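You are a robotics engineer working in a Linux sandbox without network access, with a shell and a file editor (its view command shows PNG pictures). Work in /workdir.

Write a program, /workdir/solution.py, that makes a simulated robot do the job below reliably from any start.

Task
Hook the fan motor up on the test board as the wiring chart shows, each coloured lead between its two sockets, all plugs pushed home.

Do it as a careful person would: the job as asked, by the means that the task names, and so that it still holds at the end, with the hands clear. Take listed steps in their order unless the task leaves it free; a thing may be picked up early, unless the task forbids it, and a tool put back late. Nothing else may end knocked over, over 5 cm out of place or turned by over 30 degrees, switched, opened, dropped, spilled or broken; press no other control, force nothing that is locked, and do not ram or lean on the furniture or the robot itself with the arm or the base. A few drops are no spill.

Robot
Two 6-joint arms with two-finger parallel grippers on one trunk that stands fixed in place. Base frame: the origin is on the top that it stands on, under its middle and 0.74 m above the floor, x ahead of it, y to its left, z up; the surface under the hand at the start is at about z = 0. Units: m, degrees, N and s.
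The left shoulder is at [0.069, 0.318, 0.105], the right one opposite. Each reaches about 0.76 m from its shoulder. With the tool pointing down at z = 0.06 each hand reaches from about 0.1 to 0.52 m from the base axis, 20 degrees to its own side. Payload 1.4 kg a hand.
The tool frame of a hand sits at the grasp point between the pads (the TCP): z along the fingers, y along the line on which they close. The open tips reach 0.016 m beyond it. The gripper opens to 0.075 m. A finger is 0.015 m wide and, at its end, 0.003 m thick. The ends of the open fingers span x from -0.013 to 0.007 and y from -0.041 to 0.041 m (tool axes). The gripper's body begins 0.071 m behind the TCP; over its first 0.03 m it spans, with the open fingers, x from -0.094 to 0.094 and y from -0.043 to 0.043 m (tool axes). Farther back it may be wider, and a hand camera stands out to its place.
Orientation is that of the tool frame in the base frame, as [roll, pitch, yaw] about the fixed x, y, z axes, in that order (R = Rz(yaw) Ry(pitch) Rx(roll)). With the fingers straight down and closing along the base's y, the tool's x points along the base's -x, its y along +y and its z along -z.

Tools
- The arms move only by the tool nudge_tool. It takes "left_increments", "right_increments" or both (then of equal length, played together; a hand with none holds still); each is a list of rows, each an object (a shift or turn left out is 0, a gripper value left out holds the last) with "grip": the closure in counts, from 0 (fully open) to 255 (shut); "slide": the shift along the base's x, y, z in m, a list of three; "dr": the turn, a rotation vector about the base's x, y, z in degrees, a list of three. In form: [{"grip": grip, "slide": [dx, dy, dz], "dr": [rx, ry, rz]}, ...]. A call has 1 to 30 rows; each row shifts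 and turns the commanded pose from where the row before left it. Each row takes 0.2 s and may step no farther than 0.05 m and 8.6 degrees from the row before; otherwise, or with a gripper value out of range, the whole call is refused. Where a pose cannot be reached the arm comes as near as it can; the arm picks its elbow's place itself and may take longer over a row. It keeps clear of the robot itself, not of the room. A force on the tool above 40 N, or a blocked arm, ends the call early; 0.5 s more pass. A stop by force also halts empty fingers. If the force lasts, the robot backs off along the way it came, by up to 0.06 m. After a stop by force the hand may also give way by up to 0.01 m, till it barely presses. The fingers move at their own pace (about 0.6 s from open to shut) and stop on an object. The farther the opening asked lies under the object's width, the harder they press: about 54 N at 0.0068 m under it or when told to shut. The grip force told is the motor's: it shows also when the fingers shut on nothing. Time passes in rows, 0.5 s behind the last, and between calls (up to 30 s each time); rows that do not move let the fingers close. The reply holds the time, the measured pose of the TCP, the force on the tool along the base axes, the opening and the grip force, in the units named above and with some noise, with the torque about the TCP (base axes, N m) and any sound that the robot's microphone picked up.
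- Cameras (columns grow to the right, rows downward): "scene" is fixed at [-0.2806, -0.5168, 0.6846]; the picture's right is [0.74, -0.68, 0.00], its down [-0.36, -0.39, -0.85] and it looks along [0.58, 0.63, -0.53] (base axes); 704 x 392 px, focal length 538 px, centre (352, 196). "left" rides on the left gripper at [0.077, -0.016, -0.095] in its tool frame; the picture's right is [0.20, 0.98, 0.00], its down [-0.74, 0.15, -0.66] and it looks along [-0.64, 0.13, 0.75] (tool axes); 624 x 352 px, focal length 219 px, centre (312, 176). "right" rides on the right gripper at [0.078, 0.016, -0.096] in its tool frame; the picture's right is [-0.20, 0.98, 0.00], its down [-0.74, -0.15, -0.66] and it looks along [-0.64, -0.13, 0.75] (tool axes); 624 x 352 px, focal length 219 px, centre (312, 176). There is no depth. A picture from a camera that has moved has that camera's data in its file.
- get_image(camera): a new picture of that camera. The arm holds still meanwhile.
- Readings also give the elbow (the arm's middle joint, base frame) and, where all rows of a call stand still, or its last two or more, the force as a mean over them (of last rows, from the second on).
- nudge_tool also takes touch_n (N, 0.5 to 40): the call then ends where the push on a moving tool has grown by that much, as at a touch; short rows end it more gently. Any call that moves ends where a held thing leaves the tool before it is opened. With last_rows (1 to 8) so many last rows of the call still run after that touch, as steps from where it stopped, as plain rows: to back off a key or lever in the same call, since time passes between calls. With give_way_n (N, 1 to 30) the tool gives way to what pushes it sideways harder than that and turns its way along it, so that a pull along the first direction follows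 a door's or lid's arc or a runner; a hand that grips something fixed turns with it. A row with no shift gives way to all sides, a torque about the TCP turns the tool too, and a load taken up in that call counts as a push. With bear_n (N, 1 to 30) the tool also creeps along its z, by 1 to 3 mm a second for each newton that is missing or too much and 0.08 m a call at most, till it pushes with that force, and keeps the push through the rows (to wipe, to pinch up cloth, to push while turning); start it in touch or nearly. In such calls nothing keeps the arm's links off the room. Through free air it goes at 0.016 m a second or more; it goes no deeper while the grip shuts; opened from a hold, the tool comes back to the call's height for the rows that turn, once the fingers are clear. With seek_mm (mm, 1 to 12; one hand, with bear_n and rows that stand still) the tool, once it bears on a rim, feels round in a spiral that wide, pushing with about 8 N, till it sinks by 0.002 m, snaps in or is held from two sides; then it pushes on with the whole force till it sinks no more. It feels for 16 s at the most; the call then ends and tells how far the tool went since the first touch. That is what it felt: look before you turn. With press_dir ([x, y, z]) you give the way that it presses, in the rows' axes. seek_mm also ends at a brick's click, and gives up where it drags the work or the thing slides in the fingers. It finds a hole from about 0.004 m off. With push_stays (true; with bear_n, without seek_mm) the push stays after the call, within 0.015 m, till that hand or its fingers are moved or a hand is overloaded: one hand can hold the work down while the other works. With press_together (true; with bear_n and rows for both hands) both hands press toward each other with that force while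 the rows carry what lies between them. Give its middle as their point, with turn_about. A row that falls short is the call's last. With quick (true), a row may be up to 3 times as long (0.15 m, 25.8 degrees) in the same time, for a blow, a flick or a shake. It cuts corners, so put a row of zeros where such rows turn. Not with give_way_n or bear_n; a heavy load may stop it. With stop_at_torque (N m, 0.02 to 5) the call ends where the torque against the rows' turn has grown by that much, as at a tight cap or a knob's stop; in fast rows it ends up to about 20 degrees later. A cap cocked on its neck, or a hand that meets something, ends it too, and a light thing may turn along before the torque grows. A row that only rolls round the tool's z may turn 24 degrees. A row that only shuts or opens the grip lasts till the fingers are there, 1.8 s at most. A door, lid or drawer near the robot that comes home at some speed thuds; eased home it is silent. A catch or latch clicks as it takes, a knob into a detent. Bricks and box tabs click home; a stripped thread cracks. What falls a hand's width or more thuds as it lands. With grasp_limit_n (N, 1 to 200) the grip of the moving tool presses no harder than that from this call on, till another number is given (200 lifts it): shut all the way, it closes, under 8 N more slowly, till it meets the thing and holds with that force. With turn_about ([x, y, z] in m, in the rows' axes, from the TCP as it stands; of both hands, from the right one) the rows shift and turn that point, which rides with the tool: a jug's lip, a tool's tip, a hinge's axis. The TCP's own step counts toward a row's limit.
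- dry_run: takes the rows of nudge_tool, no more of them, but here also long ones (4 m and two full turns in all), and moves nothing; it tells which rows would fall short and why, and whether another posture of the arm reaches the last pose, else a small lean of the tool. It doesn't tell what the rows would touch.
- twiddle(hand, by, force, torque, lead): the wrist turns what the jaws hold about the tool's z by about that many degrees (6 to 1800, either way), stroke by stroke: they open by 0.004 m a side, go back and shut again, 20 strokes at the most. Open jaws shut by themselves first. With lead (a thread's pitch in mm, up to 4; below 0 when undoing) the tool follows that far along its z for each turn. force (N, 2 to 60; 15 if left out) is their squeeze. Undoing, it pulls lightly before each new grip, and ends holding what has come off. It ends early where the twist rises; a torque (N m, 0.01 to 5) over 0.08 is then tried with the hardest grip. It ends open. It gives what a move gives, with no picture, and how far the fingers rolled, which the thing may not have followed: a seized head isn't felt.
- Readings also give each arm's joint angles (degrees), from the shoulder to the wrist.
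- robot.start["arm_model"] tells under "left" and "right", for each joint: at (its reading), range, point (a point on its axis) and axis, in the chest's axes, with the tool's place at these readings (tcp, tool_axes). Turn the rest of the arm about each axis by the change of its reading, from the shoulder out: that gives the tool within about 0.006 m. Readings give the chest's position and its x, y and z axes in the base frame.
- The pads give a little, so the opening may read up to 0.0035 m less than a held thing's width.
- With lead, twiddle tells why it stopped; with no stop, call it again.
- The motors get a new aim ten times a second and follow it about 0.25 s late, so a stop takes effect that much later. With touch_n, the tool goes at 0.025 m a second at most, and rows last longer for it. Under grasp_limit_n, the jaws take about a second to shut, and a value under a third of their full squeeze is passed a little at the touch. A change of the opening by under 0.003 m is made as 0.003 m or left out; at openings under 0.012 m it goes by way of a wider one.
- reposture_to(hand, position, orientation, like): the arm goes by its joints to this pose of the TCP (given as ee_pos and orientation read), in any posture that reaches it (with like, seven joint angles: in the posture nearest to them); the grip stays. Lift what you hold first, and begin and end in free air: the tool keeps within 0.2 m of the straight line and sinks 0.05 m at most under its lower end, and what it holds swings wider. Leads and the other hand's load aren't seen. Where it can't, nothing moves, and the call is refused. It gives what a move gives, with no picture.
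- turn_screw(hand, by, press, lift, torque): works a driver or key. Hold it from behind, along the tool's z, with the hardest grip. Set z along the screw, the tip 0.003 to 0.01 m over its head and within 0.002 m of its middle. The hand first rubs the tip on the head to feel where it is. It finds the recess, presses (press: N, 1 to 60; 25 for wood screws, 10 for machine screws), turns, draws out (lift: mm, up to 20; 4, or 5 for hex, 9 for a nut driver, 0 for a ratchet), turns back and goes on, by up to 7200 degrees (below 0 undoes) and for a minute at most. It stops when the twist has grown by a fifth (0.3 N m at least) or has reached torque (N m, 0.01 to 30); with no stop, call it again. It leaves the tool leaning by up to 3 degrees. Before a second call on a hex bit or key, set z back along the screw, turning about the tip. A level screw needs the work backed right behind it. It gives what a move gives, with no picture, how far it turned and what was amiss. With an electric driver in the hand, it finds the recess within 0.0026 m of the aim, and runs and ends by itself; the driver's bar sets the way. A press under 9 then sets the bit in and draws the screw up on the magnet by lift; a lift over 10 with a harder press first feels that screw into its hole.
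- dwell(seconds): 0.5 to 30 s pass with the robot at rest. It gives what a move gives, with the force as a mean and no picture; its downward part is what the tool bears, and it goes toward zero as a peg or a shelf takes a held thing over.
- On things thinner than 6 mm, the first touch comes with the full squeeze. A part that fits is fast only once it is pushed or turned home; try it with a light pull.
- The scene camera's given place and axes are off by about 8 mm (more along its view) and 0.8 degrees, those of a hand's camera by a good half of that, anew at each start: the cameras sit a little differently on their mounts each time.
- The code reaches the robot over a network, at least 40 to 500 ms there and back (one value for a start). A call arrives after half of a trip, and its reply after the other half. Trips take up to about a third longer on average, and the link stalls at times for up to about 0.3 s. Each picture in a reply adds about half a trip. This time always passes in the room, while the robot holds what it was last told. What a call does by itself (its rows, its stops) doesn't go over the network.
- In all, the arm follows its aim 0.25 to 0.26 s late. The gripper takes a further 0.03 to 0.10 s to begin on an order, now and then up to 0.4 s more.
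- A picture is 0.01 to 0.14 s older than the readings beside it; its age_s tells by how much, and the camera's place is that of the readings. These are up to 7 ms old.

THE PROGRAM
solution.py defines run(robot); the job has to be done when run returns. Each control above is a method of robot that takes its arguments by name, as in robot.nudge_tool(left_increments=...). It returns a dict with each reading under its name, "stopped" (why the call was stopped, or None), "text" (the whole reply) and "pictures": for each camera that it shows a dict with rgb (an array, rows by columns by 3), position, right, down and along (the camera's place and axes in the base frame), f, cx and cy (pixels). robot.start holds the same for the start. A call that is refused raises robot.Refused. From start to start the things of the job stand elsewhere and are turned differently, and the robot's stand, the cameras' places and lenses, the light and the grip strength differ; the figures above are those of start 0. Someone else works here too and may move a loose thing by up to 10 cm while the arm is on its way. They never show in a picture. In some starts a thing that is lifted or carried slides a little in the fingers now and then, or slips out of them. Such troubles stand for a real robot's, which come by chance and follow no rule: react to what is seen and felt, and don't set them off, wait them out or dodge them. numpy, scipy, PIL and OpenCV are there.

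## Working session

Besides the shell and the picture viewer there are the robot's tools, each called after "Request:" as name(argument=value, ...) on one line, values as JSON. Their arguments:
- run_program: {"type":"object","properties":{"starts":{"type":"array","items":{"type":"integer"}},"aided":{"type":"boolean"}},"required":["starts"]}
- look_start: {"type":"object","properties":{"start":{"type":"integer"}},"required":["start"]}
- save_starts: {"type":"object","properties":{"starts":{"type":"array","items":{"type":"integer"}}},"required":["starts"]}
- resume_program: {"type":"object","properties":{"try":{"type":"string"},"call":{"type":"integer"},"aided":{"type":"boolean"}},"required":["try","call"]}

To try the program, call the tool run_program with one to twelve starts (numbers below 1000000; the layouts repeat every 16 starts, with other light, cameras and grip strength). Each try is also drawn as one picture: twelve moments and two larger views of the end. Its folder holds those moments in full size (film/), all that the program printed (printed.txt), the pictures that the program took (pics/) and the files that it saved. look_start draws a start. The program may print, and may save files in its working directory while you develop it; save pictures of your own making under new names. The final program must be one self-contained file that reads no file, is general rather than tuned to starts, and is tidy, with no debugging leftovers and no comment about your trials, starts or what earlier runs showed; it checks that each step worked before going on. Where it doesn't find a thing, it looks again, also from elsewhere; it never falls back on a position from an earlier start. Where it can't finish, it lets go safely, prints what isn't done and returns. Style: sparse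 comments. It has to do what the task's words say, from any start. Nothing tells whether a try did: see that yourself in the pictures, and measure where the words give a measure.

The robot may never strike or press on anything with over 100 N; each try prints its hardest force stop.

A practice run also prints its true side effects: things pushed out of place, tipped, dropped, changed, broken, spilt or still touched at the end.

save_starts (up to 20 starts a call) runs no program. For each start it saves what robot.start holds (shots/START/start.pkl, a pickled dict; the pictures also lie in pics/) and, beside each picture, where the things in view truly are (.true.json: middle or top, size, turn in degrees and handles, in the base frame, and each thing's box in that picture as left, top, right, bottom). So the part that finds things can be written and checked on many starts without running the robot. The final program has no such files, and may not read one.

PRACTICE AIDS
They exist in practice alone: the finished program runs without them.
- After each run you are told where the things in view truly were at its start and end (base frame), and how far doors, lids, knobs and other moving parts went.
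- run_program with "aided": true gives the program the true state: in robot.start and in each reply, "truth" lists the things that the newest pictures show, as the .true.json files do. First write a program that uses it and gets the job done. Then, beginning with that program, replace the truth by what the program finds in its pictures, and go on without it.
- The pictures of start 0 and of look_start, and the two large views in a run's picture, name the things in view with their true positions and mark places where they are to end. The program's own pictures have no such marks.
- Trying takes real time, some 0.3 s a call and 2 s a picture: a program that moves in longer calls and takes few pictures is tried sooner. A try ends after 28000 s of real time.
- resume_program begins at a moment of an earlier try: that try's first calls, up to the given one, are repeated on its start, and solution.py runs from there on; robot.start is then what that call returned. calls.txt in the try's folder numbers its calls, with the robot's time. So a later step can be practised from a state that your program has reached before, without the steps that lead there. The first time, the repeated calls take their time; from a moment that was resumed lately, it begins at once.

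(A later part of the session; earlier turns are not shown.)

```bash
cd /workdir && cat src/cell.py src/plugs.py src/find.py
```

```text
# Boxes in the board's frame, heights from the table: plate, the four blocks, motor, and the chart in steps.
BOXES = np.array([[-0.052, -0.197, 0, 0.259, 0.197, 0.012], [-0.042, 0.096, 0, 0.03, 0.176, DECK],
                  [-0.042, -0.076, 0, 0.03, 0.076, DECK], [-0.042, -0.176, 0, 0.03, -0.096, DECK],
                  [0.076, -0.118, 0, 0.148, 0.106, DECK], [0.18, -0.085, 0, 0.26, 0.075, 0.112]]
                 + [[0.268 + 0.025 * k, -0.217, 0, 0.43, 0.217, 0.045 * (k + 1)] for k in range(6)])
TETHER = 0.36


def hand_spheres(opening):
    """Centres and radii of the hand in the tool frame; the first two are the fingertips."""
    w = opening / 2
    return np.array([[x, s * y, z, r] for x, y, z, r in (
        (-0.001, w + 0.002, 0.012, 0.004), (-0.008, w + 0.003, -0.008, 0.011), (-0.03, w + 0.01, -0.04, 0.016),
        (-0.084, w + 0.028, -0.066, 0.008), (-0.084, w, -0.066, 0.008), (-0.003, w + 0.028, -0.064, 0.009),
        (-0.075, 0.04, -0.08, 0.015), (-0.044, 0.0, -0.12, 0.04), (0.082, 0.012, -0.1, 0.022),
        (0.03, 0.0, -0.115, 0.012)) for s in (-1, 1)])


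def fingertips(opening):
    return np.array([[0.005, s * (opening / 2 + 0.0012), 0.0145] for s in (-1, 1)])


class Cell:
    """Both arms and the board: calibration, clearances and free travel."""

    def __init__(self, robot):
        self.robot = robot
        self.arms = [Arm(robot, side) for side in ("left", "right")]
        self.board = self.board_guess = None
        self.boxes, self.ceiling = BOXES, 0.0
        self.rng = np.random.default_rng(0)

    def place(self, points, board=None):
        """From the board's frame, whose origin is on the table under the middle of the near socket row."""
        x, y, yaw = self.board if board is None else board
        return np.asarray(points) @ rot([0, 0, yaw]).T + [x, y, 0]

    def local(self, points):
        return (points - [*self.board[:2], 0]) @ rot([0, 0, self.board[2]])

    def other(self, arm):
        return self.arms[arm is self.arms[0]]

    def spheres(self, arm, q, opening):
        p, R, points = arm.frames(q)
        load = [0, 0, 0, 0] if arm.held is None else [*arm.held.tip, 0.004]
        hand = np.r_[[load], hand_spheres(opening), [[*arm.chain.wrist, 0.04]]]
        share = np.zeros((10, 6))
        for row, (joint, t) in zip(share, [(3, 0), (4, 0)] + [(j, t) for j in (2, 1) for t in (0, 0.25, 0.5, 0.75)]):
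            row[joint:joint + 2] = 1 - t, t
        centres = np.concatenate([p[..., None, :] + hand[:, :3] @ R.swapaxes(-1, -2), share @ points], -2)
        return centres, np.r_[hand[:, 3], 0.05, 0.04, [0.045] * 8]

    def room(self, points, ceiling=0.0):
        """Distance from the table, the walls and the board, whose wiring reaches up to `ceiling`."""
        local = self.local(points)
        boxes = np.r_[self.boxes, [[-0.03, -0.17, 0, 0.15, 0.17, ceiling]]]
        gap = np.maximum(boxes[:, :3] - local[..., None, :], local[..., None, :] - boxes[:, 3:])
        apart = norm(np.maximum(gap, 0)) + np.minimum(gap.max(-1), 0)
        return np.min([apart.min(-1), points[..., 2], 0.63 - abs(local[..., 1] + 0.01), 0.45 - local[..., 0]], axis=0)

    def clearance(self, arm, q, opening=OPEN, skip=0, ceiling=None, alone=False):
        """Least gap between the arm and everything else; `skip` leaves out the first spheres of the hand."""
        centres, radii = self.spheres(arm, q, opening)
        gaps = [(self.room(centres[..., :-4, :], self.ceiling if ceiling is None else ceiling) - radii[:-4])[..., skip:],
                norm(centres[..., :2]) - radii - 0.075, 0.5 - centres[..., 2],
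                norm(centres[..., -11:-8, :2] - arm.chain.base[:2]) - 0.07]
        for own in (*np.moveaxis(centres[..., -4:-1, None, :], -3, 0), *(a.chain.base + 0.04 * UP for a in self.arms)):
            gaps.append(norm(centres[..., :-8, :] - own) - radii[:-8] - 0.055)
        if arm.tether is not None:
            gaps.append(TETHER - norm(centres[..., :1, :] - arm.tether))
        if not alone:
            other = self.other(arm)
            theirs, sizes = self.spheres(other, other.q, other.opening)
            gaps.append((norm(centres[..., None, :] - theirs) - sizes).min(-1) - radii - 0.02)
        return np.concatenate(gaps, -1).min(-1)

    def route(self, arm, q0, q1, opening, margin):
        """Joint vectors from q0 to q1 that keep the margin wherever the two ends allow it."""
        ends = np.array([q0, q1])
        spare = self.clearance(arm, ends, opening) - 0.002

        def reach(a, b):
            path = np.array(sweep(a, b))
            need = np.minimum(margin, (spare + 0.12 * abs(path[:, None] - ends).max(2)).min(1))
            done = path[np.cumprod(self.clearance(arm, path, opening) >= need) > 0]
            return done, len(done) == len(path)

        def grow(tree, target):
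            branch = min(tree, key=lambda nodes: abs(nodes[-1] - target).max())
            done, there = reach(branch[-1], target)
            if len(done):
                tree.append(branch + [done[-1]])
            return there

        trees = [[q0]], [[q1]]
        for k in range(450):
            margin *= 0.99
            mine, theirs = trees[k % 2], trees[1 - k % 2]
            if k:
                spread = self.rng.normal(size=6) * [0.2, 0.25, 0.25, 0.3, 0.3, 0.1] - [0, 0.2, 0.1, 0.2, 0, 0]
                target = (ends[k % 2] if k % 3 else ends.mean(0)) + (0.5 + k / 300) * spread
                grow(mine, np.clip(target, arm.chain.lo + 0.05, arm.chain.hi - 0.05))
            if grow(theirs, mine[-1][-1]):
                break
        else:
            raise Setback(f"no free way for the {arm.side} arm")
        stops = trees[0][-1] + trees[1][-1][-2::-1]
        stops = [q0] + [q for a, b in zip(stops, stops[1:]) for q in sweep(a, b)]
        path, i = [], 0
        while i < len(stops) - 1:
            j = next(j for j in range(len(stops) - 1, i, -1) if j == i + 1 or reach(stops[i], stops[j])[1])
            path, i = path + sweep(stops[i], stops[j]), j
        return path

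    def park(self, arm):
        """Folds an arm away, as far from the board as the room allows."""
        heading = np.radians(np.arange(-100, 101, 10))
        p = arm.chain.base + 0.24 * level(heading) + 0.2 * UP
        q = arm.joints(p, tool_axes(heading, 0.5))
        best = q[np.argmax(norm(p - self.place([0.05, 0, 0])) + 30 * np.minimum(self.clearance(arm, q, alone=True), 0.05))]
        if abs(best - arm.q).max() > 0.1:
            arm.run(self.route(arm, arm.want, best, arm.opening, 0.04))

    def way_to(self, arm, q, opening, margin=0.035, start=None):
        """A free way to q; the other arm makes room first if it has to."""
        start = arm.want if start is None else start
        ahead = np.array(sweep(start, q))
        if (self.clearance(arm, ahead, opening) < np.minimum(0.06, self.clearance(arm, ahead, opening, alone=True))).any():
            self.park(self.other(arm))
        return self.route(arm, start, q, opening, margin)

    def travel(self, arm, q, grip=None, height=None, then=()):
        """Goes up, across and down again to q."""
        def ladder(end):
            p, R = arm.pose(end)
            rise = (max(self.ceiling, 0.06) + 0.05 if height is None else height) - p[2]
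            steps = arm.joints(p + np.linspace(0, max(rise, 0), 2 + int(max(rise, 0) / 0.03))[1:, None] * UP, R)
            return [end, *steps[np.cumprod(arm.chain.slack(steps) > 0.04) * (rise > 0.005) > 0]]

        up, down = ladder(arm.want), ladder(q)
        across = self.way_to(arm, down[-1], arm.opening if grip is None else grip, 0.02, up[-1])
        if grip is not None and len(up) > 1:
            arm.run(up[1:])
            up = up[-1:]
        arm.run([*up[1:], *across, *down[-2::-1], *then], grip)

    def sight(self, arm, view, rough=False):
        """Adds the sockets that a picture shows to the calibration."""
        index, uv = match_sockets(view, self.place(SOCKET_XYZ), *((0.012, 0.07) if rough else (0.003, 0.012)))
        if len(index) >= (6 if rough else 2):
            arm.sightings.append((view.q, view.loads, index, uv))
            self.fit()

    def fit(self):
        n = len(ERROR_SIGMA)

        def misses(arm, error, board):
            sockets, out = self.place(SOCKET_XYZ, board), [np.zeros(0)]
            if arm.sightings:
                q, loads, indices, pixels = zip(*arm.sightings)
                cameras = arm.camera(*arm.pose(np.array(q), np.array(loads), error), error)
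                out += [(arm.lens.project(sockets[index], *camera) - uv).ravel() / 0.7
                        for index, uv, *camera in zip(indices, pixels, *cameras)]
            if arm.tip_pixels is not None:
                camera = arm.camera(np.zeros(3), np.eye(3), error)
                out.append((arm.lens.project(fingertips(OPEN), *camera) - arm.tip_pixels).ravel() / 0.4)
            return np.concatenate(out)

        sigma = np.r_[ERROR_SIGMA, ERROR_SIGMA, 0.02, 0.02, 0.02]
        for _ in range(3):
            x = np.r_[self.arms[0].error, self.arms[1].error, self.board - self.board_guess]
            H, g = np.diag(sigma ** -2.0), x / sigma ** 2
            for k, arm in enumerate(self.arms):
                r, own = misses(arm, arm.error, self.board), np.r_[k * n:k * n + n, 2 * n:2 * n + 3]
                J = np.array([misses(arm, arm.error + e[:n], self.board + e[n:]) - r
                              for e in 1e-6 * np.eye(n + 3)]).T / 1e-6
                weight = 1 / np.maximum(1, abs(r) / 1.5) ** 1.5
                H[np.ix_(own, own)] += J.T * weight @ J
                g[own] += J.T @ (weight * r)
                arm.misfit = 0.7 * float(np.median(abs(r))) if len(r) else math.inf
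            x -= np.linalg.solve(H, g)
            self.arms[0].error, self.arms[1].error, self.board = x[:n], x[n:2 * n], self.board_guess + x[2 * n:]

    def outlooks(self, arm, low, high, targets, slant, margin=0.05):
        """Random free postures with the tool in a box of the board's frame, and the targets that each one sees."""
        count = 5000
        p = self.place(self.rng.uniform(low, high, (count, 3)))
        R = tool_axes(bearing(p - arm.chain.base) + self.rng.uniform(-1.9, 1.9, count),
                      self.rng.uniform(-0.75, 0.6, count), self.rng.uniform(-0.5, 0.5, count))
        q = arm.joints(p, R)
        keep = np.flatnonzero((arm.chain.slack(q) > 0.08) & (q[:, 2] > 0.65))[:1200]
        keep = keep[self.clearance(arm, q[keep], alone=True) > margin]
        position, axes = arm.camera(p[keep], R[keep])
        u, v = np.moveaxis(arm.lens.project(targets, position[:, None], axes) - arm.lens.centre, -1, 0)
        rays = targets - position[:, None]
        seen = (abs(u) < 280) & (abs(v) < 155) & ((v < -40) | (abs(u) > 100 + np.minimum(v + 40, 80)))
        return q[keep], seen & (norm(rays) < -rays[..., 2] / math.cos(slant)), norm(rays)

    def calibrate(self, arm):
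        """Looks at the sockets from postures that differ as much as they can."""
        q, seen, _ = self.outlooks(arm, [-0.1, -0.27, 0.08], [0.1, 0.27, 0.18], self.place(SOCKET_XYZ), 1.1, 0.055)
        good = (seen.sum(1) >= 7) & seen[:, 8:].any(1)
        if good.sum() < 8:
            return
        q, worth = q[good], 0.02 * seen[good].sum(1)
        chosen, views = [worth.argmax()], []
        while len(chosen) < 8:
            chosen.append((worth + norm((q[:, None] - q[chosen]) * [1.5, 1, 1, 1, 1, 0.7]).min(1)).argmax())
        while chosen:
            k = min(chosen, key=lambda k: abs(q[k] - arm.q).max()) if views else chosen[0]
            chosen.remove(k)
            arm.run(self.way_to(arm, q[k], OPEN, 0.05), OPEN, hold=1)
            views.append(arm.look())
            self.sight(arm, views[-1], rough=len(arm.sightings) < 4)
        self.find_fingertips(arm, views)
        self.fit()

    def find_fingertips(self, arm, views):
        """The fingers are what stays dark in every picture."""
        grey = cv2.resize(np.max([v.log.mean(2) for v in views], 0), None, fx=4, fy=4, interpolation=cv2.INTER_LINEAR)
        grey, tips = np.exp(grey), []
        for u, v in 4 * arm.lens.project(fingertips(OPEN), *arm.camera(np.zeros(3), np.eye(3))):
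            u0, v0 = int(u) - 120, int(v) - 120
            patch = grey[v0:v0 + 260, u0:u0 + 240]
            labels = cv2.connectedComponents((patch < np.mean(np.percentile(patch, [5, 70]))).astype(np.uint8))[1]
            rows, cols = np.nonzero(labels == np.bincount(labels[-1], weights=labels[-1] > 0).argmax())
            tips.append([(u0 + cols[rows < rows.min() + 6].mean() + 0.5) / 4, (v0 + rows.min()) / 4])
        if 110 < np.linalg.norm(np.subtract(*tips)) < 150:
            arm.tip_pixels = np.array(tips)


# Mean and spread of lightness, log red/green and log green/blue, measured against the table top.
PLASTICS = {"blue": [[-0.43, -0.58, -0.86], [0.35, 0.12, 0.14]], "brown": [[-0.71, 0.27, 0.1], [0.3, 0.045, 0.08]],
            "white": [[0.3, -0.14, -0.24], [0.3, 0.035, 0.06]], "yellow": [[-0.22, 0.03, 1.1], [0.35, 0.06, 0.25]],
            "red": [[-0.67, 0.98, -0.15], [0.35, 0.2, 0.09]], "black": [[-1.15, -0.12, -0.23], [0.3, 0.04, 0.08]],
            "purple": [[-0.38, 0.29, -0.98], [0.35, 0.08, 0.17]]}
SURFACES = np.array([[[0, 0, 0], [0.35, 0.035, 0.07]], [[-0.66, 0.07, 0.01], [0.45, 0.04, 0.09]],
                     [[0.29, -0.11, -0.16], [0.3, 0.03, 0.05]], [[0.14, -0.15, -0.26], [0.3, 0.03, 0.05]],
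                     [[0.11, -0.04, 0.28], [0.35, 0.03, 0.08]], [[0.04, -0.28, -0.34], [0.35, 0.04, 0.06]]])
RADIUS, PIN, HOLD = 0.0065, 0.017, 0.033
RANGE = 0.35
# Points of a plug's outline: distance from the tip, from the axis, outward normal along and across, and weight.
OUTLINE = np.array([[s, side * t, ns, side * nt, w] for side in (-1, 1) for s, t, ns, nt, w in
                    [(s, RADIUS, 0, 1, 1) for s in (0.02, 0.025, 0.03, 0.035, 0.041)]
                    + [(PIN, 0.0039, -1, 0, 1), (PIN, 0.005, -0.9, 0.3, 1), (0.047, 0.0053, 0.3, 0.95, 1),
                       (0.052, 0.0038, 0.3, 0.95, 1), (0.06, 0.002, 0, 1, 0.7), (0.067, 0.002, 0, 1, 0.5)]])


class Plug:
    """A plug's place: the tip of its pin, and the way that it points."""

    def __init__(self, tip, axis, score=0.0):
        self.tip, self.axis, self.score = tip, axis, score

    def at(self, distance):
        return self.tip - distance * self.axis

    def near(self, other, gap=0.012):
        return norm(self.at(HOLD) - other.at(HOLD)) < gap


def climb(score, start, spread, rng, rounds=8):
    """Cross-entropy search for the best score near `start`."""
    mean, cov = np.array(start, float), np.diag(np.square(spread))
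    for _ in range(rounds):
        x = rng.multivariate_normal(mean, cov, 160, method="cholesky")
        elite = x[np.argsort(-score(x))[:20]]
        mean, cov = elite.mean(0), 0.25 * cov + 0.9 * np.cov(elite.T)
    return mean, float(score(mean[None])[0])


class Scene:
    """A hand camera's picture, sorted by colour with the help of what is known to stand in it."""

    def __init__(self, cell, arm, view):
        self.cell, self.view, self.odds, self.shares = cell, view, {}, {}
        h, w = view.rgb.shape[:2]
        rays = view.ray(np.stack(np.meshgrid(np.arange(2, w, 4), np.arange(2, h, 4)), -1))
        boxes = np.r_[[[-0.03 - cell.board[0], -0.6, -1, 0.43, 0.6, 0]], cell.boxes].reshape(-1, 2, 3)
        t = (boxes - cell.local(view.position)) / (rays @ rot([0, 0, cell.board[2]]) + 1e-9)[..., None, None, :]
        near = t.min(-2).max(-1)
        near = np.where((near > 0) & (near < t.max(-2).min(-1)), near, 9.0)
        self.depth, surface = near.min(-1), np.where(near.min(-1) < 9, near.argmin(-1), len(boxes))
        self.hidden = cv2.resize((surface >= len(SURFACES)).astype(np.uint8), (w, h), interpolation=cv2.INTER_NEAREST)
        self.hide_robot(arm)
        tone = view.log @ np.array([[1 / 3, 1, 0], [1 / 3, -1, 1], [1 / 3, 0, -1]], np.float32)
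        known = self.hidden[2::4, 2::4] == 0
        light = tone[2::4, 2::4][known] - SURFACES[surface[known], 0]
        self.tone = tone - (np.median(light, 0) if len(light) > 50 else 0).astype(np.float32)

    def hide_robot(self, arm):
        view, w = self.view, self.view.opening / 2
        finger = np.array([[x, w + y, z] for y0, y1, z, xs in ((-0.0005, 0.0035, 0.016, (0.007, -0.007)),
                                                               (-0.0005, 0.032, -0.066, (0.008, -0.094)))
                           for x in xs for y in (y0, y1)] + [[0.008, w + 0.029, -0.048]])
        palm = np.array([[x, y, z] for x in (-0.094, 0.008) for y in (-0.05, 0.05) for z in (-0.066, -0.09)])
        p, R = view.tool
        for part in (finger, finger * [1, -1, 1], palm):
            cv2.fillConvexPoly(self.hidden, cv2.convexHull(view.project(p + part @ R.T).astype(np.int32)), 1)
        other = self.cell.other(arm)
        centres, radii = self.cell.spheres(other, other.q, other.opening)
        feet = [a.chain.base + [0, y, 0] for a in self.cell.arms for y in (-0.065, 0, 0.065)] + [np.zeros(3)]
        self.hide(np.r_[centres, feet], np.r_[radii + 0.015, [0.05] * 7])

    def hide(self, centres, radii):
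        ball = unit(np.random.default_rng(0).normal(size=(40, 3)))
        for centre, radius in zip(centres, radii):
            if (centre - self.view.position) @ self.view.axes[:, 2] > radius + 0.01:
                outline = cv2.convexHull(self.view.project(centre + radius * ball).astype(np.int32))
                cv2.fillConvexPoly(self.hidden, outline, 1)

    def share(self, colour):
        """For each pixel, how much of it shows this plastic."""
        if not self.odds:
            kinds = {**PLASTICS, **{k: SURFACES[k] for k in (0, 1, 4, 5)}}
            tone = blur(self.tone, 0.6)
            odds = {k: (1 + np.square((tone - mean) / spread).sum(-1) / 5) ** -4 / spread.prod()
                    for k, (mean, spread) in zip(kinds, np.array(list(kinds.values()), np.float32))}
            total = sum(odds.values())
            self.odds = {k: odds[k] / total for k in PLASTICS}
        if colour not in self.shares:
            rgb = self.view.rgb.astype(np.float32)
            sure = cv2.morphologyEx((self.odds[colour] > 0.5).astype(np.float32), cv2.MORPH_OPEN, np.ones((3, 3)))
            own, ground = (blur(rgb * mask[..., None], 3) / (blur(mask, 3)[..., None] + 1e-4)
                           for mask in (sure, 1 - cv2.dilate(sure, np.ones((5, 5)))))
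            mix = ((rgb - ground) * (own - ground)).sum(-1) / (np.square(own - ground).sum(-1) + 200)
            stray = np.square(rgb - ground - mix[..., None] * (own - ground)).sum(-1) / (np.square(rgb).sum(-1) + 3000)
            mix = np.clip(mix, 0, 1) * np.minimum(30 * blur(sure, 3), 1) * np.exp(-stray / 0.006)
            self.shares[colour] = blur(np.maximum(mix, self.odds[colour]), 0.7)
        return self.shares[colour]

    def masked(self, colour):
        image = np.where(self.hidden, np.float32(np.nan), self.share(colour))
        image[[0, -1]] = image[:, [0, -1]] = np.nan
        return image

    def match(self, image, tip, axis, width=1.0):
        """How well the picture shows plugs at these places, from 0 to 1."""
        ray = tip - 0.03 * axis - self.view.position
        side = unit(np.cross(axis, ray))
        back = np.cross(side, unit(ray))
        s, t, ns, nt, weight = OUTLINE.T
        bulge = abs((unit(ray) * axis).sum(-1, keepdims=True)) * np.sqrt(RADIUS ** 2 - t ** 2) * (ns < 0)
        edge = tip[:, None] - s[:, None] * axis[:, None] + t[:, None] * side[:, None] - bulge[..., None] * back[:, None]
        width = width * np.maximum(1.3 * norm(ray) / self.view.f, 0.0014)[:, None, None]
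        step = width * (ns[:, None] * back[:, None] + nt[:, None] * side[:, None])
        inner, outer = self.view.sample(image, edge - step), self.view.sample(image, edge + step)
        return np.nan_to_num(inner - outer) @ weight / weight.sum()

    def covers(self, points):
        """Whether the picture would show a plug there."""
        ray = points - self.view.position
        free = 1 - cv2.dilate(self.hidden, np.ones((15, 15), np.uint8))
        return (self.view.shows(points, 12) & (norm(ray) < RANGE - 0.03) & (-unit(ray)[:, 2] > 0.4)
                & (self.view.sample(free, points[None])[0] > 0))

    def spots(self, colour):
        """Places where this plastic shows as a patch as wide as a plug."""
        solid = ((self.share(colour) > 0.4) & (self.hidden == 0)).astype(np.uint8)
        depth = cv2.resize(self.depth, solid.shape[::-1], interpolation=cv2.INTER_NEAREST)
        pixels = blur(cv2.distanceTransform(solid, cv2.DIST_L2, 5), 1.0)
        width, found = pixels * depth / self.view.f, []
        peaks = (pixels == cv2.dilate(pixels, np.ones((9, 9)))) & (pixels > 2) & (width > 0.0035) & (width < 0.016)
        for v, u in sorted(np.argwhere(peaks), key=lambda at: abs(width[tuple(at)] - RADIUS)):
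            ray = self.view.ray([u + 0.5, v + 0.5])
            spot = self.view.position + ray * (depth[v, u] - RADIUS / max(-ray[2], 0.3))
            if -unit(ray)[2] > 0.35 and norm(spot - self.view.position) < RANGE and all(norm(spot - other) > 0.02 for other in found):
                found.append(spot)
        return found[:8]


def fit_plug(scenes, colour, spot):
    """The plug that best explains the pictures near this place; one that rests on something is preferred."""
    cell, images = scenes[0].cell, [scene.masked(colour) for scene in scenes]

    def shape(x):
        axis = np.cos(x[:, 4:]) * level(x[:, 3]) + np.sin(x[:, 4:]) * UP
        return x[:, :3] + 0.03 * axis, axis

    def score(x, width=1.0):
        tip, axis = shape(x)
        gap = (cell.room(tip[:, None] - [[0], [PIN], [0.043]] * axis[:, None]) - [0.002, RADIUS, RADIUS]).min(1)
        return (np.mean([scene.match(image, tip, axis, width=width) for scene, image in zip(scenes, images)], 0)
                - 0.03 * np.log1p((gap / 0.0015) ** 2) - 0.03 * np.log1p((x[:, 4] / 0.07) ** 2))

    yaw, along, across = (a.ravel() for a in np.meshgrid(np.arange(24) * math.pi / 12, np.arange(-3, 4), [-1, 0, 1]))
    seeds = np.c_[spot + 0.004 * along[:, None] * level(yaw) + 0.003 * across[:, None] * level(yaw + 1.57), yaw, 0 * yaw]
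    rough = score(seeds, 1.8)
    seeds = seeds[[rough.argmax(), np.argmax(rough - (np.cos(yaw - yaw[rough.argmax()]) > -0.5))]]
    x, best = max((climb(score, seed, [0.003, 0.003, 0.002, 0.15, 0.08], cell.rng) for seed in seeds), key=lambda r: r[1])
    return Plug(*(part[0] for part in shape(x[None])), best)


def find_plugs(scene, colour):
    found = []
    for plug in sorted((fit_plug([scene], colour, spot) for spot in scene.spots(colour)), key=lambda plug: -plug.score):
        if plug.score > 0.35 and not any(plug.near(other) for other in found):
            found.append(plug)
    return found


class Finder:
    """Keeps track of the loose plugs, and searches for them."""

    def __init__(self, cell):
        self.cell, self.known, self.duds = cell, {colour: [] for colour in PLASTICS}, []
        grid = cell.place(plane_grid(-0.33, 0.42, -0.58, 0.59, RADIUS, 0.025)).reshape(-1, 3)
        for height in (0.012, DECK):
            grid[cell.room(grid) < 0, 2] = height + RADIUS
        self.grid = grid[(cell.room(grid) > 0) & (grid[:, 0] > 0)]

    def trust(self, plug):
        """A plug's score, less what speaks against it: the print on the board, or a grip that found nothing."""
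        x, y, _ = self.cell.local(plug.at(HOLD))
        on_board = -0.05 < x < 0.16 and abs(y) < 0.185
        return plug.score - 0.15 * on_board - 0.12 * sum(plug.near(dud) for dud in self.duds)

    def trusted(self, colour, least=0.5):
        return sorted((plug for plug in self.known[colour] if self.trust(plug) > least), key=self.trust)[::-1]

    def look(self, arm):
        scene = Scene(self.cell, arm, arm.look())
        for colour, old in self.known.items():
            found = find_plugs(scene, colour)
            self.known[colour] = found + [plug for plug in old if not scene.covers(plug.at(np.c_[[PIN, 0.05]])).all()
                                          and not any(plug.near(new, 0.02) for new in found)]
        return scene

    def search(self, colour, hints, anchor):
        """Looks where a plug is most likely, then farther afield, until one shows."""
        cell, local = self.cell, self.cell.local(self.grid)
        outside = norm(np.maximum(abs(local[:, :2] - [0.1, 0]) - [0.155, 0.2], 0))
        weight = np.where(outside > 0, np.exp(-outside / 0.1), 0.2) * (0.02 if hints else 1)
        weight = weight + sum(np.exp(-norm(self.grid - hint) / 0.04) for hint in hints)
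        if anchor is not None:
            weight = weight * (norm(self.grid - anchor) < TETHER + 0.08)
        self.known[colour] = []
        outlooks = [cell.outlooks(arm, [-0.25, -0.5, 0.07], [0.3, 0.5, 0.22], self.grid, 0.95, 0.035) for arm in cell.arms]
        for k in range(12):
            options = []
            for arm, (q, seen, distance) in zip(cell.arms, outlooks):
                worth = (seen * np.clip((RANGE - distance) / 0.15, 0, 1)) @ weight / weight.sum()
                worth *= np.exp(-0.25 * abs(q - arm.q).max(1))
                options.append((worth.max(), arm, q[worth.argmax()]))
            _, arm, q = max(options, key=lambda option: option[0])
            cell.park(cell.other(arm))
            cell.travel(arm, q, OPEN, then=[q])
            scene = self.look(arm)
            if self.trusted(colour, 0.55 - 0.025 * k):
                return self.trusted(colour, 0.55 - 0.025 * k)
            weight = weight * np.where(scene.covers(self.grid), 0.1, 0.9)
            weight = weight + sum(0.05 * weight.sum() * np.exp(-norm(self.grid - plug.at(HOLD)) / 0.015)
                                  for plug in self.trusted(colour, 0.35) if plug.score > 0.35)
        raise Setback(f"no loose {colour} plug in sight")
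```

```bash
cd /workdir && cat src/moves.py src/job.py
```

```text
GRIP = np.array([-0.002, 0.0, 0.0107])  # where a plug's axis is to pass between the pads
LEAN = 0.27  # of the hand, with the plug upright in it
HOME = 0.0177
HOVER = 0.05
RELEASE = 0.026
# Sides of the blocks against which a plug can be turned upright: x, y and the way they face.
WALLS = np.array([[x, s * y, s * facing] for s in (-1, 1) for x, y, facing in (
    (0.03, 0.158, 0), (0.03, 0.138, 0), (-0.042, 0.136, math.pi), (-0.042, 0.036, math.pi),
    (-0.024, 0.176, math.pi / 2), (0.012, 0.176, math.pi / 2))])


def in_hand(angle, point=GRIP, length=HOLD):
    axis = vector(np.sin(angle), 0, np.cos(angle))
    return Plug(point + length * axis, axis)


def angle_of(held):
    return math.atan2(held.axis[0], held.axis[2])


def is_plug(opening):
    return 0.0105 < opening < 0.0138


def strain(cell, arm, q, opening, skip=3):
    """Cost of working in these postures: near joint limits, at full stretch, or close to things."""
    slack = arm.chain.slack(q)
    cost, ok = np.full(slack.shape, np.inf), slack > 0.03
    if ok.any():
        gap = cell.clearance(arm, q[ok], opening, skip, 0.0, alone=True)
        cost[ok] = np.where(gap > 0.0, np.exp(-slack[ok] / 0.1) + 2 * np.exp(-q[ok][:, 2] / 0.25) + np.exp(-gap / 0.003), np.inf)
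    return cost


def grips(cell, arm, plug, others):
    """Ways to take a plug: cost, joint vectors, the plug's angle in the hand, and the opening."""
    angle, roll = (np.radians(a).reshape(-1, 1) for a in np.meshgrid(np.arange(-99, 100, 6), np.arange(0, 360, 10)))
    across = unit(np.cross(plug.axis, [1e-3, 0, 1]))
    y = np.cos(roll) * across + np.sin(roll) * np.cross(plug.axis, across)
    normal = np.cross(y, plug.axis)
    R = np.stack([np.sin(angle) * plug.axis + np.cos(angle) * normal, y, np.cos(angle) * plug.axis - np.sin(angle) * normal], -1)
    keep = (R[:, 2, 2] < -0.7) & (abs(y[:, 2]) < 0.36)
    R, angle, tilt = R[keep], angle[keep, 0], abs(y[keep, 2])
    p = plug.at(HOLD) - R @ GRIP
    q, options = arm.joints(p, R), []
    base = 4 * tilt + np.where(arm.chain.slack(arm.joints(p + HOVER * UP, R)) > 0.03, 0, np.inf)
    for opening, extra in ((0.035, 0), (0.027, 0.3), (0.021, 0.8)):
        tips = p[:, None] + hand_spheres(opening)[:2, :3] @ R.swapaxes(1, 2)
        blocked = np.maximum(0.0045 - cell.room(tips + 0.006 * UP), 0).sum(1)
        for other in others:
            apart = norm(tips[:, :, None] - other.at(np.c_[[0.02, 0.027, 0.034, 0.041, 0.048]])).min((1, 2))
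            blocked += 0.3 * np.maximum(0.012 - apart, 0)
        options.append((base + extra + blocked / 0.001 + strain(cell, arm, q, opening), q, angle, np.full(len(q), opening)))
    return [np.concatenate(part) for part in zip(*options)]


def pivot_path(cell, arm, held, wall):
    """Joint vectors that carry a held plug's pin against a wall until the plug stands upright."""
    angle, point = angle_of(held), held.at(HOLD)
    side = 1 if angle > LEAN else -1
    first = np.clip(angle - 0.8, LEAN, 0.66) if side > 0 else np.clip(angle + 0.8, -0.2, LEAN)
    slant, t = abs(angle - first), np.linspace(0, 1, 11)
    gap = np.interp(t, [0, 1], [max(HOLD * math.sin(slant), RADIUS) + 0.01, RADIUS - 0.003 * abs(angle - LEAN)])
    height = np.interp(t, [0.2, 1], [min(0.052, 0.029 + HOLD * math.cos(slant)), 0.0545])
    facing = wall[2] + cell.board[2]
    R = tool_axes(facing + (side < 0) * math.pi, np.interp(t, [0.2, 0.9], [first, LEAN]))
    return arm.joints(cell.place([*wall[:2], 0]) + gap[:, None] * level(facing) + height[:, None] * UP - R @ point, R)


def best_wall(cell, arm, held, stops):
    """The cost of the best wall on a way through these points, and that wall."""
    q = np.array([pivot_path(cell, arm, held, wall)[[0, 5, -1]] for wall in WALLS])
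    spots = cell.place(WALLS * [1, 1, 0])
    cost = strain(cell, arm, q, 0.012).max(1) + sum(norm(spots - stop) for stop in stops)
    return cost.min(), WALLS[cost.argmin()]


def best_heading(cell, arm, held, socket):
    """The cost of pushing a held plug into a socket, and the best frame of the tool for that."""
    heading = np.radians(np.arange(-120, 121, 7.5))
    R = tool_axes(heading, angle_of(held))
    q = arm.joints(socket + np.array([-HOME, 0.04])[:, None, None] * UP - R @ held.tip, R)
    cost = strain(cell, arm, q, RELEASE).max(0) + 0.15 * abs(heading) + 0.1 * np.nan_to_num(q[0, :, 5] ** 2)
    return cost.min(), R[cost.argmin()]


def inspection(cell, arm, q):
    """A posture above a grip from which the camera looks down on the plug."""
    p, R = arm.pose(q)
    lean, turn = -math.asin(R[2, 0]), np.radians([0, 10, 20, 30, 40])
    above = arm.joints(p + HOVER * UP, R @ rot(turn[:, None] * [0, 1, 0]))
    return above[np.argmin(strain(cell, arm, above, OPEN).clip(0, 9) + 3 * np.maximum(lean - turn, 0) + turn)]


def take(cell, arm, q, angle, opening):
    """From above a plug, goes down and shuts the fingers on it."""
    p, R = arm.pose(q)
    heights = np.array([0.04, 0.028, 0.016, 0.008, 0.002, -0.002])
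    path = list(arm.joints(p + heights[:, None] * UP, R))
    arm.run(arm.line(p + heights[0] * UP, R) + arm.run_up(path[:3]), opening, grasp_limit_n=200)
    arm.run(path[3:], free=False)
    arm.run([], 0, hold=4)
    if not is_plug(arm.opening):
        arm.run([], opening, hold=2)
        raise Setback("the fingers did not shut on a plug")
    arm.held = in_hand(angle)


def pivot(cell, arm, wall):
    """Turns the plug upright in a light grip."""
    path, outward = pivot_path(cell, arm, arm.held, wall), level(wall[2] + cell.board[2])
    turned, point = angle_of(arm.held) - LEAN, arm.held.at(HOLD)
    cell.travel(arm, path[0], height=None if norm(arm.pose(path[0])[0] - arm.pose()[0]) > 0.04 else 0)
    arm.run([], 0, hold=4, grasp_limit_n=3)
    force = np.interp(np.arange(len(path)), [1, 4, 10], [0, 1.0, 2.2])
    path = arm.press(path, point, -force[:, None, None] * outward)
    arm.run([*path[1:], path[-1]], free=False)
    arm.run([], 0, hold=3, grasp_limit_n=200)
    arm.held = in_hand(LEAN, point - [0.005 * turned, 0, 0])
    flat, (p, R) = arm.pose(), arm.pose(arm.q)
    if not is_plug(arm.opening):
        raise Setback("the plug slipped off the pads")
    R = tool_axes(bearing(-R[:, 0]), LEAN)
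    spot = cell.place([*wall[:2], DECK - 0.008]) - R @ arm.held.tip
    path = arm.joints(spot + np.array([0.012, 0.012, 0.008, 0.004, 0, -0.004, -0.006])[:, None] * outward, R)
    arm.run([*path, *2 * [arm.press(path[-1], arm.held.tip, -outward)]], free=False)
    gauge(cell, arm, wall, flat)
    arm.run([arm.q, path[0]], free=False)


def gauge(cell, arm, wall, flat):
    """Where the plug sits in the hand, from two poses in which it touched the wall: with its barrel, and with its pin."""
    outward, foot = level(wall[2] + cell.board[2]), cell.place([*wall[:2], 0])
    shift, angle = (a.ravel() for a in np.meshgrid(np.arange(-0.016, 0.016, 0.0002), np.arange(-0.7, 0.7, 0.015)))
    plugs = in_hand(LEAN + angle[:, None], (arm.held.at(HOLD) + shift[:, None] * [1, 0, 0])[:, None])
    s = np.arange(0.002, 0.034, 0.001)
    cost = (shift / 0.006) ** 2 + (angle / 0.2) ** 2
    for p, R in (flat, arm.pose()):
        points = p + plugs.at(s[:, None]) @ R.T
        gap = (points - foot) @ outward - np.where(s < PIN, 0.002, RADIUS) + np.maximum(points[..., 2] - DECK + 0.001, 0) * 2
        cost += (gap.min(1) / 0.0004) ** 2
    arm.held = Plug(plugs.tip[cost.argmin(), 0], plugs.axis[cost.argmin(), 0])


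class Insertion:
    """Brings an upright plug's pin into a socket, and pushes it home."""

    def __init__(self, cell, arm, name):
        self.cell, self.arm, self.socket = cell, arm, cell.place(SOCKETS[name])
        cost, self.R = best_heading(cell, arm, arm.held, self.socket)
        if cost == np.inf:
            raise Setback(f"socket {name} is out of reach")
        self.shift = np.zeros(3)

    def joints(self, offset, turn=(0, 0, 0)):
        R = rot(turn) @ self.R
        q = self.arm.joints(self.socket + self.shift + offset - R @ self.arm.held.tip, R)
        if self.arm.chain.slack(q).min() < 0.005:
            raise Setback("the socket is at the edge of the arm's reach")
        return q

    def push(self, offset, force, turn=(0, 0, 0)):
        return self.arm.press(self.joints(offset, turn), self.arm.held.tip, -force * UP)

    def tip(self):
        return self.arm.where(self.arm.held.tip) - self.socket

    def land(self, spot):
        stroke = list(self.joints(spot + np.array([0.012, 0.006, 0.001])[:, None] * UP))
        self.arm.run(self.arm.run_up(stroke) + [self.push(spot - 0.002 * UP, 1.5), self.push(spot - 0.003 * UP, 2.5)], free=False)
        if self.tip()[2] > -0.003:
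            self.shift -= np.clip(self.tip() - spot, -0.004, 0.004) * [0.8, 0.8, 0]

    def wiggle(self, spot):
        circle = 0.006 * level(np.arange(7) * math.pi / 3)
        self.arm.run([self.push(spot + step - 0.003 * UP, 2) for step in (*circle, 0)], free=False, lead=False)

    def approach(self):
        """Finds the socket in a picture, and the length of the plug by touching the block beside the socket."""
        beside = 0.009 * self.R[:, 1] * [1, 1, 0]
        self.cell.travel(self.arm, self.joints(beside + 0.016 * UP))
        view = self.arm.look()
        sockets = self.cell.place(SOCKET_XYZ)
        index, uv = match_sockets(view, sockets, 0.002, 0.008)
        weight = np.exp(-norm(sockets[index] - self.socket) / 0.03)
        self.socket = self.socket + weight @ (view.on_plane(uv, DECK) - sockets[index]) / (weight.sum() + 0.03)
        self.land(beside)
        self.arm.look()
        self.arm.held.tip = self.arm.held.at(-self.tip()[2])

    def enter(self):
        """Sets the pin down on the socket, then round it, until it sinks."""
        forward = bearing(self.R[:, 0])
        for radius, turn in ((0, 0), (4, 0), (4, 180), (3.5, 90), (3.5, 270), (8, 0), (8, 180)):
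            spot = radius / 1000 * level(forward + math.radians(turn))
            self.land(spot)
            if self.tip()[2] > -0.003:
                self.wiggle(spot)
            if self.tip()[2] < -0.003:
                return True
        return False

    def seat(self):
        """Pushes harder and harder, and rocks the plug about its tip where it sticks."""
        spot, stuck = self.tip() * [1, 1, 0], False
        for force in (6, 12, 16, 20, 24, 28, 30):
            depth = self.tip()[2]
            aim = spot + max(depth - 0.006, -HOME) * UP
            turns = [r * level(k * math.pi / 3) for k, r in enumerate([0.06, 0.1, 0.12, 0.12, 0.12, 0.12, 0.1, 0.07, 0.04])]
            self.arm.run([self.push(aim, force, turn) for turn in [(0, 0, 0), *turns * stuck, (0, 0, 0)]], free=False, lead=False)
            if "snap" in self.arm.heard:
                return
            stuck = bool(self.tip()[2] > max(depth - 0.002, -0.012))
        if self.tip()[2] > 0.001 - HOME:
            raise Setback("the plug would not go home")


def let_go(arm):
    """Takes the load off, opens a little and draws back along the fingers."""
    p, R = arm.pose()
    arm.run([arm.q], free=False, lead=False)
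    arm.held = arm.tether = None
    arm.run([], max(RELEASE, arm.opening), hold=2)
    back = arm.joints(p - np.array([0.015, 0.03, 0.05])[:, None] * R[:, 2], R)
    arm.run(back[arm.chain.slack(back) > 0.01])


# The wiring chart, with the leads that have to cross the board first.
WIRING = {"black": ("A", "RUN"), "red": ("3", "HI"), "blue": ("N", "COM"), "white": ("1", "LOW"),
          "yellow": ("2", "MID"), "brown": ("L", "IN"), "purple": ("B", "AUX")}
DETOUR = 4.0


class Job:
    def __init__(self, robot):
        self.cell, self.seated, self.hints = Cell(robot), set(), {colour: [] for colour in WIRING}

    def prepare(self):
        cell = self.cell
        _, cell.board = find_board(View(cell.robot.start["pictures"]["scene"]))
        cell.board_guess = cell.board
        for arm in cell.arms:
            cell.calibrate(arm)
        self.finder = Finder(cell)

    def mark(self, name, seated):
        self.seated = self.seated | {name} if seated else self.seated - {name}
        posts = [[*(SOCKETS[n] - [0.006, 0.006, 0]), *(SOCKETS[n] + [0.006, 0.006, 0.036])] for n in self.seated]
        self.cell.boxes = np.array([*BOXES, *posts])
        self.cell.ceiling = 0.12 if len(self.seated) > 1 else 0.0

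    def vacant(self, colour):
        return [name for name in WIRING[colour] if name not in self.seated]

    def anchor(self, colour):
        """Where the lead leaves its seated plug, if it has one."""
        return next((self.cell.place(SOCKETS[name]) + 0.04 * UP for name in WIRING[colour] if name in self.seated), None)

    def plan(self, colour, plug):
        """The best way to take a plug: cost, arm, joints, angle, opening, and its socket (None: move it only)."""
        cell, options = self.cell, []
        others = [other for kind in self.finder.known for other in self.finder.trusted(kind)
                  if not other.near(plug) and other.near(plug, 0.06)]
        for arm in cell.arms:
            cost, q, angle, opening = grips(cell, arm, plug, others)
            if not np.isfinite(cost).any():
                continue
            sockets = {name: cell.place(SOCKETS[name]) for name in self.vacant(colour)}
            reach = {name: best_heading(cell, arm, in_hand(LEAN), socket)[0] for name, socket in sockets.items()}
            name = min(sockets, key=lambda name: reach[name] + 3 * norm(sockets[name] - plug.tip))
            turning = [best_wall(cell, arm, in_hand(a), [plug.tip, sockets[name]])[0] for a in (-1.0, 1.2)]
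            onward = (reach[name] + np.where(angle < LEAN, *turning)
                      + np.interp(np.degrees(angle), [-75, -69, -51, 0, 57, 93, 99], [9, 1.2, 0.5, 0, 0, 0.7, 9]))
            cost = cost + np.minimum(onward, DETOUR + 0.3 * abs(abs(angle) - 1.1)) + 0.1 * np.nan_to_num(abs(q - arm.q).max(1))
            k = cost.argmin()
            options.append((cost[k], arm, q[k], angle[k], opening[k], name if onward[k] < DETOUR else None))
        return min(options, key=lambda option: option[0], default=(np.inf,))

    def fetch(self, colour):
        """Finds a loose plug of this colour and takes it; returns the arm and the socket to go to."""
        cell, finder = self.cell, self.finder
        plugs = finder.trusted(colour) or finder.search(colour, self.hints[colour], self.anchor(colour))
        plugs = plugs[:len(self.vacant(colour))]
        self.hints[colour] = [plug.at(HOLD) for plug in plugs]
        plug, way = min(((plug, self.plan(colour, plug)) for plug in plugs), key=lambda option: option[1][0])
        for k in range(4):
            if way[0] == np.inf:
                finder.duds.append(plug)
                finder.known[colour] = []
                raise Setback(f"no way to take the {colour} plug")
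            arm, aim = way[1:3]
            cell.park(cell.other(arm))
            hover = inspection(cell, arm, aim)
            cell.travel(arm, hover, OPEN, None if k == 0 or abs(hover - arm.q).max() > 0.6 else 0, [hover])
            scene = finder.look(arm)
            fresh = [new for new in finder.known[colour] if scene.covers(new.at(np.c_[[HOLD]]))[0] and finder.trust(new) > 0.45]
            if not fresh:
                finder.known[colour] = []
                raise Setback(f"the {colour} plug is not where it was")
            plug = min(fresh, key=lambda new: norm(new.at(HOLD) - plug.at(HOLD)))
            way = self.plan(colour, plug)
            if way[0] < np.inf and way[1] is arm and abs(way[2] - aim).max() < 0.35:
                break
        else:
            raise Setback(f"the {colour} plug does not lie still")
        mates = [other for other in finder.trusted(colour) if other is not plug] or [o for o in plugs if not o.near(plug, 0.02)]
        self.hints[colour] = [other.at(HOLD) for other in (plug, *mates[:len(self.vacant(colour)) - 1])]
        finder.known[colour] = []
        try:
            take(cell, *way[1:5])
        except Setback:
            finder.duds.append(plug)
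            raise
        arm.tether = self.anchor(colour)
        self.hints[colour] = self.hints[colour][1:]
        return arm, way[5]

    def put_down(self, colour, arm):
        """Lays the held plug on a free part of the table from where it can be taken to its socket."""
        cell, count = self.cell, 3000
        p, R = arm.pose()
        now = Plug(p + R @ arm.held.tip, R @ arm.held.axis)
        angle = angle_of(arm.held)
        lean = np.clip(angle - math.copysign(math.pi / 2, angle), -0.55, 0.65)
        heading = cell.rng.uniform(-math.pi, math.pi, count)
        spot = cell.place(cell.rng.uniform([-0.2, -0.42, RADIUS], [0.22, 0.42, RADIUS], (count, 3)))
        R, axis = tool_axes(heading, lean), -math.copysign(1, angle) * level(heading)
        rise = max(HOLD * math.cos(angle - lean) - 0.003, 0) + 0.003
        q = arm.joints(spot + rise * UP - R @ arm.held.at(HOLD), R)
        free = np.min([cell.room(spot + s * axis + 0.04 * UP) for s in (-0.05, 0, 0.04)], 0) > 0.039
        cost = strain(cell, arm, q, RELEASE) + np.where(free & (spot[:, 0] > 0.1), 0, np.inf)
        cost += 2 * norm(spot - now.tip) - 0.7 * axis @ now.axis + 3 * norm(spot - cell.place(SOCKETS[self.vacant(colour)[0]]))
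        for kind in self.finder.known:
            for other in self.finder.trusted(kind):
                cost += 2 * np.exp(-(norm(spot[:, None] - other.at(np.c_[[0.01, 0.04, 0.08]])).min(1) / 0.035) ** 2)
        held, tether, arm.held, arm.tether = arm.held, arm.tether, None, None
        best, tried = (np.inf, None), []
        for k in np.argsort(cost)[:np.isfinite(cost).sum()]:
            if len(tried) < 25 and all(norm(spot[k] - spot[j]) + 0.1 * norm(axis[k] - axis[j]) > 0.05 for j in tried):
                tried.append(k)
                way = self.plan(colour, Plug(spot[k] + HOLD * axis[k], axis[k]))
                best = min(best, (cost[k] + (way[0] + 3 * (way[5] is None) if len(way) > 1 else 20), k))
        arm.held, arm.tether = held, tether
        if best[1] is not None:
            cell.travel(arm, q[best[1]])
        self.hints[colour].append(arm.where(held.at(HOLD)))
        let_go(arm)

    def connect(self, colour):
        """Brings one plug of this lead into a socket."""
        cell = self.cell
        arm, name = self.fetch(colour)
        if name is None:
            return self.put_down(colour, arm)
        arm.look()
        for k in range(4):
            cost, wall = best_wall(cell, arm, arm.held, [arm.pose()[0], cell.place(SOCKETS[name])])
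            if cost == np.inf:
                break
            pivot(cell, arm, wall)
            if abs(angle_of(arm.held) - LEAN) > 0.2 and k < 2:
                continue
            insertion = Insertion(cell, arm, name)
            insertion.approach()
            if insertion.enter():
                insertion.seat()
                self.mark(name, True)
                return let_go(arm)
        raise Setback(f"the {colour} plug did not get into socket {name}")

    def recover(self, colour):
        for arm in self.cell.arms:
            if arm.held is not None:
                self.hints[colour].append(arm.where(arm.held.at(HOLD)))
                if is_plug(arm.opening):
                    self.put_down(colour, arm)
                else:
                    let_go(arm)

    def wire(self, colour, tries=8):
        for _ in range(tries):
            if self.vacant(colour):
                try:
                    self.recover(colour)
                    self.connect(colour)
                except Setback as setback:
                    print(setback)
        self.recover(colour)
        if not self.vacant(colour):
            del self.finder.known[colour]
```

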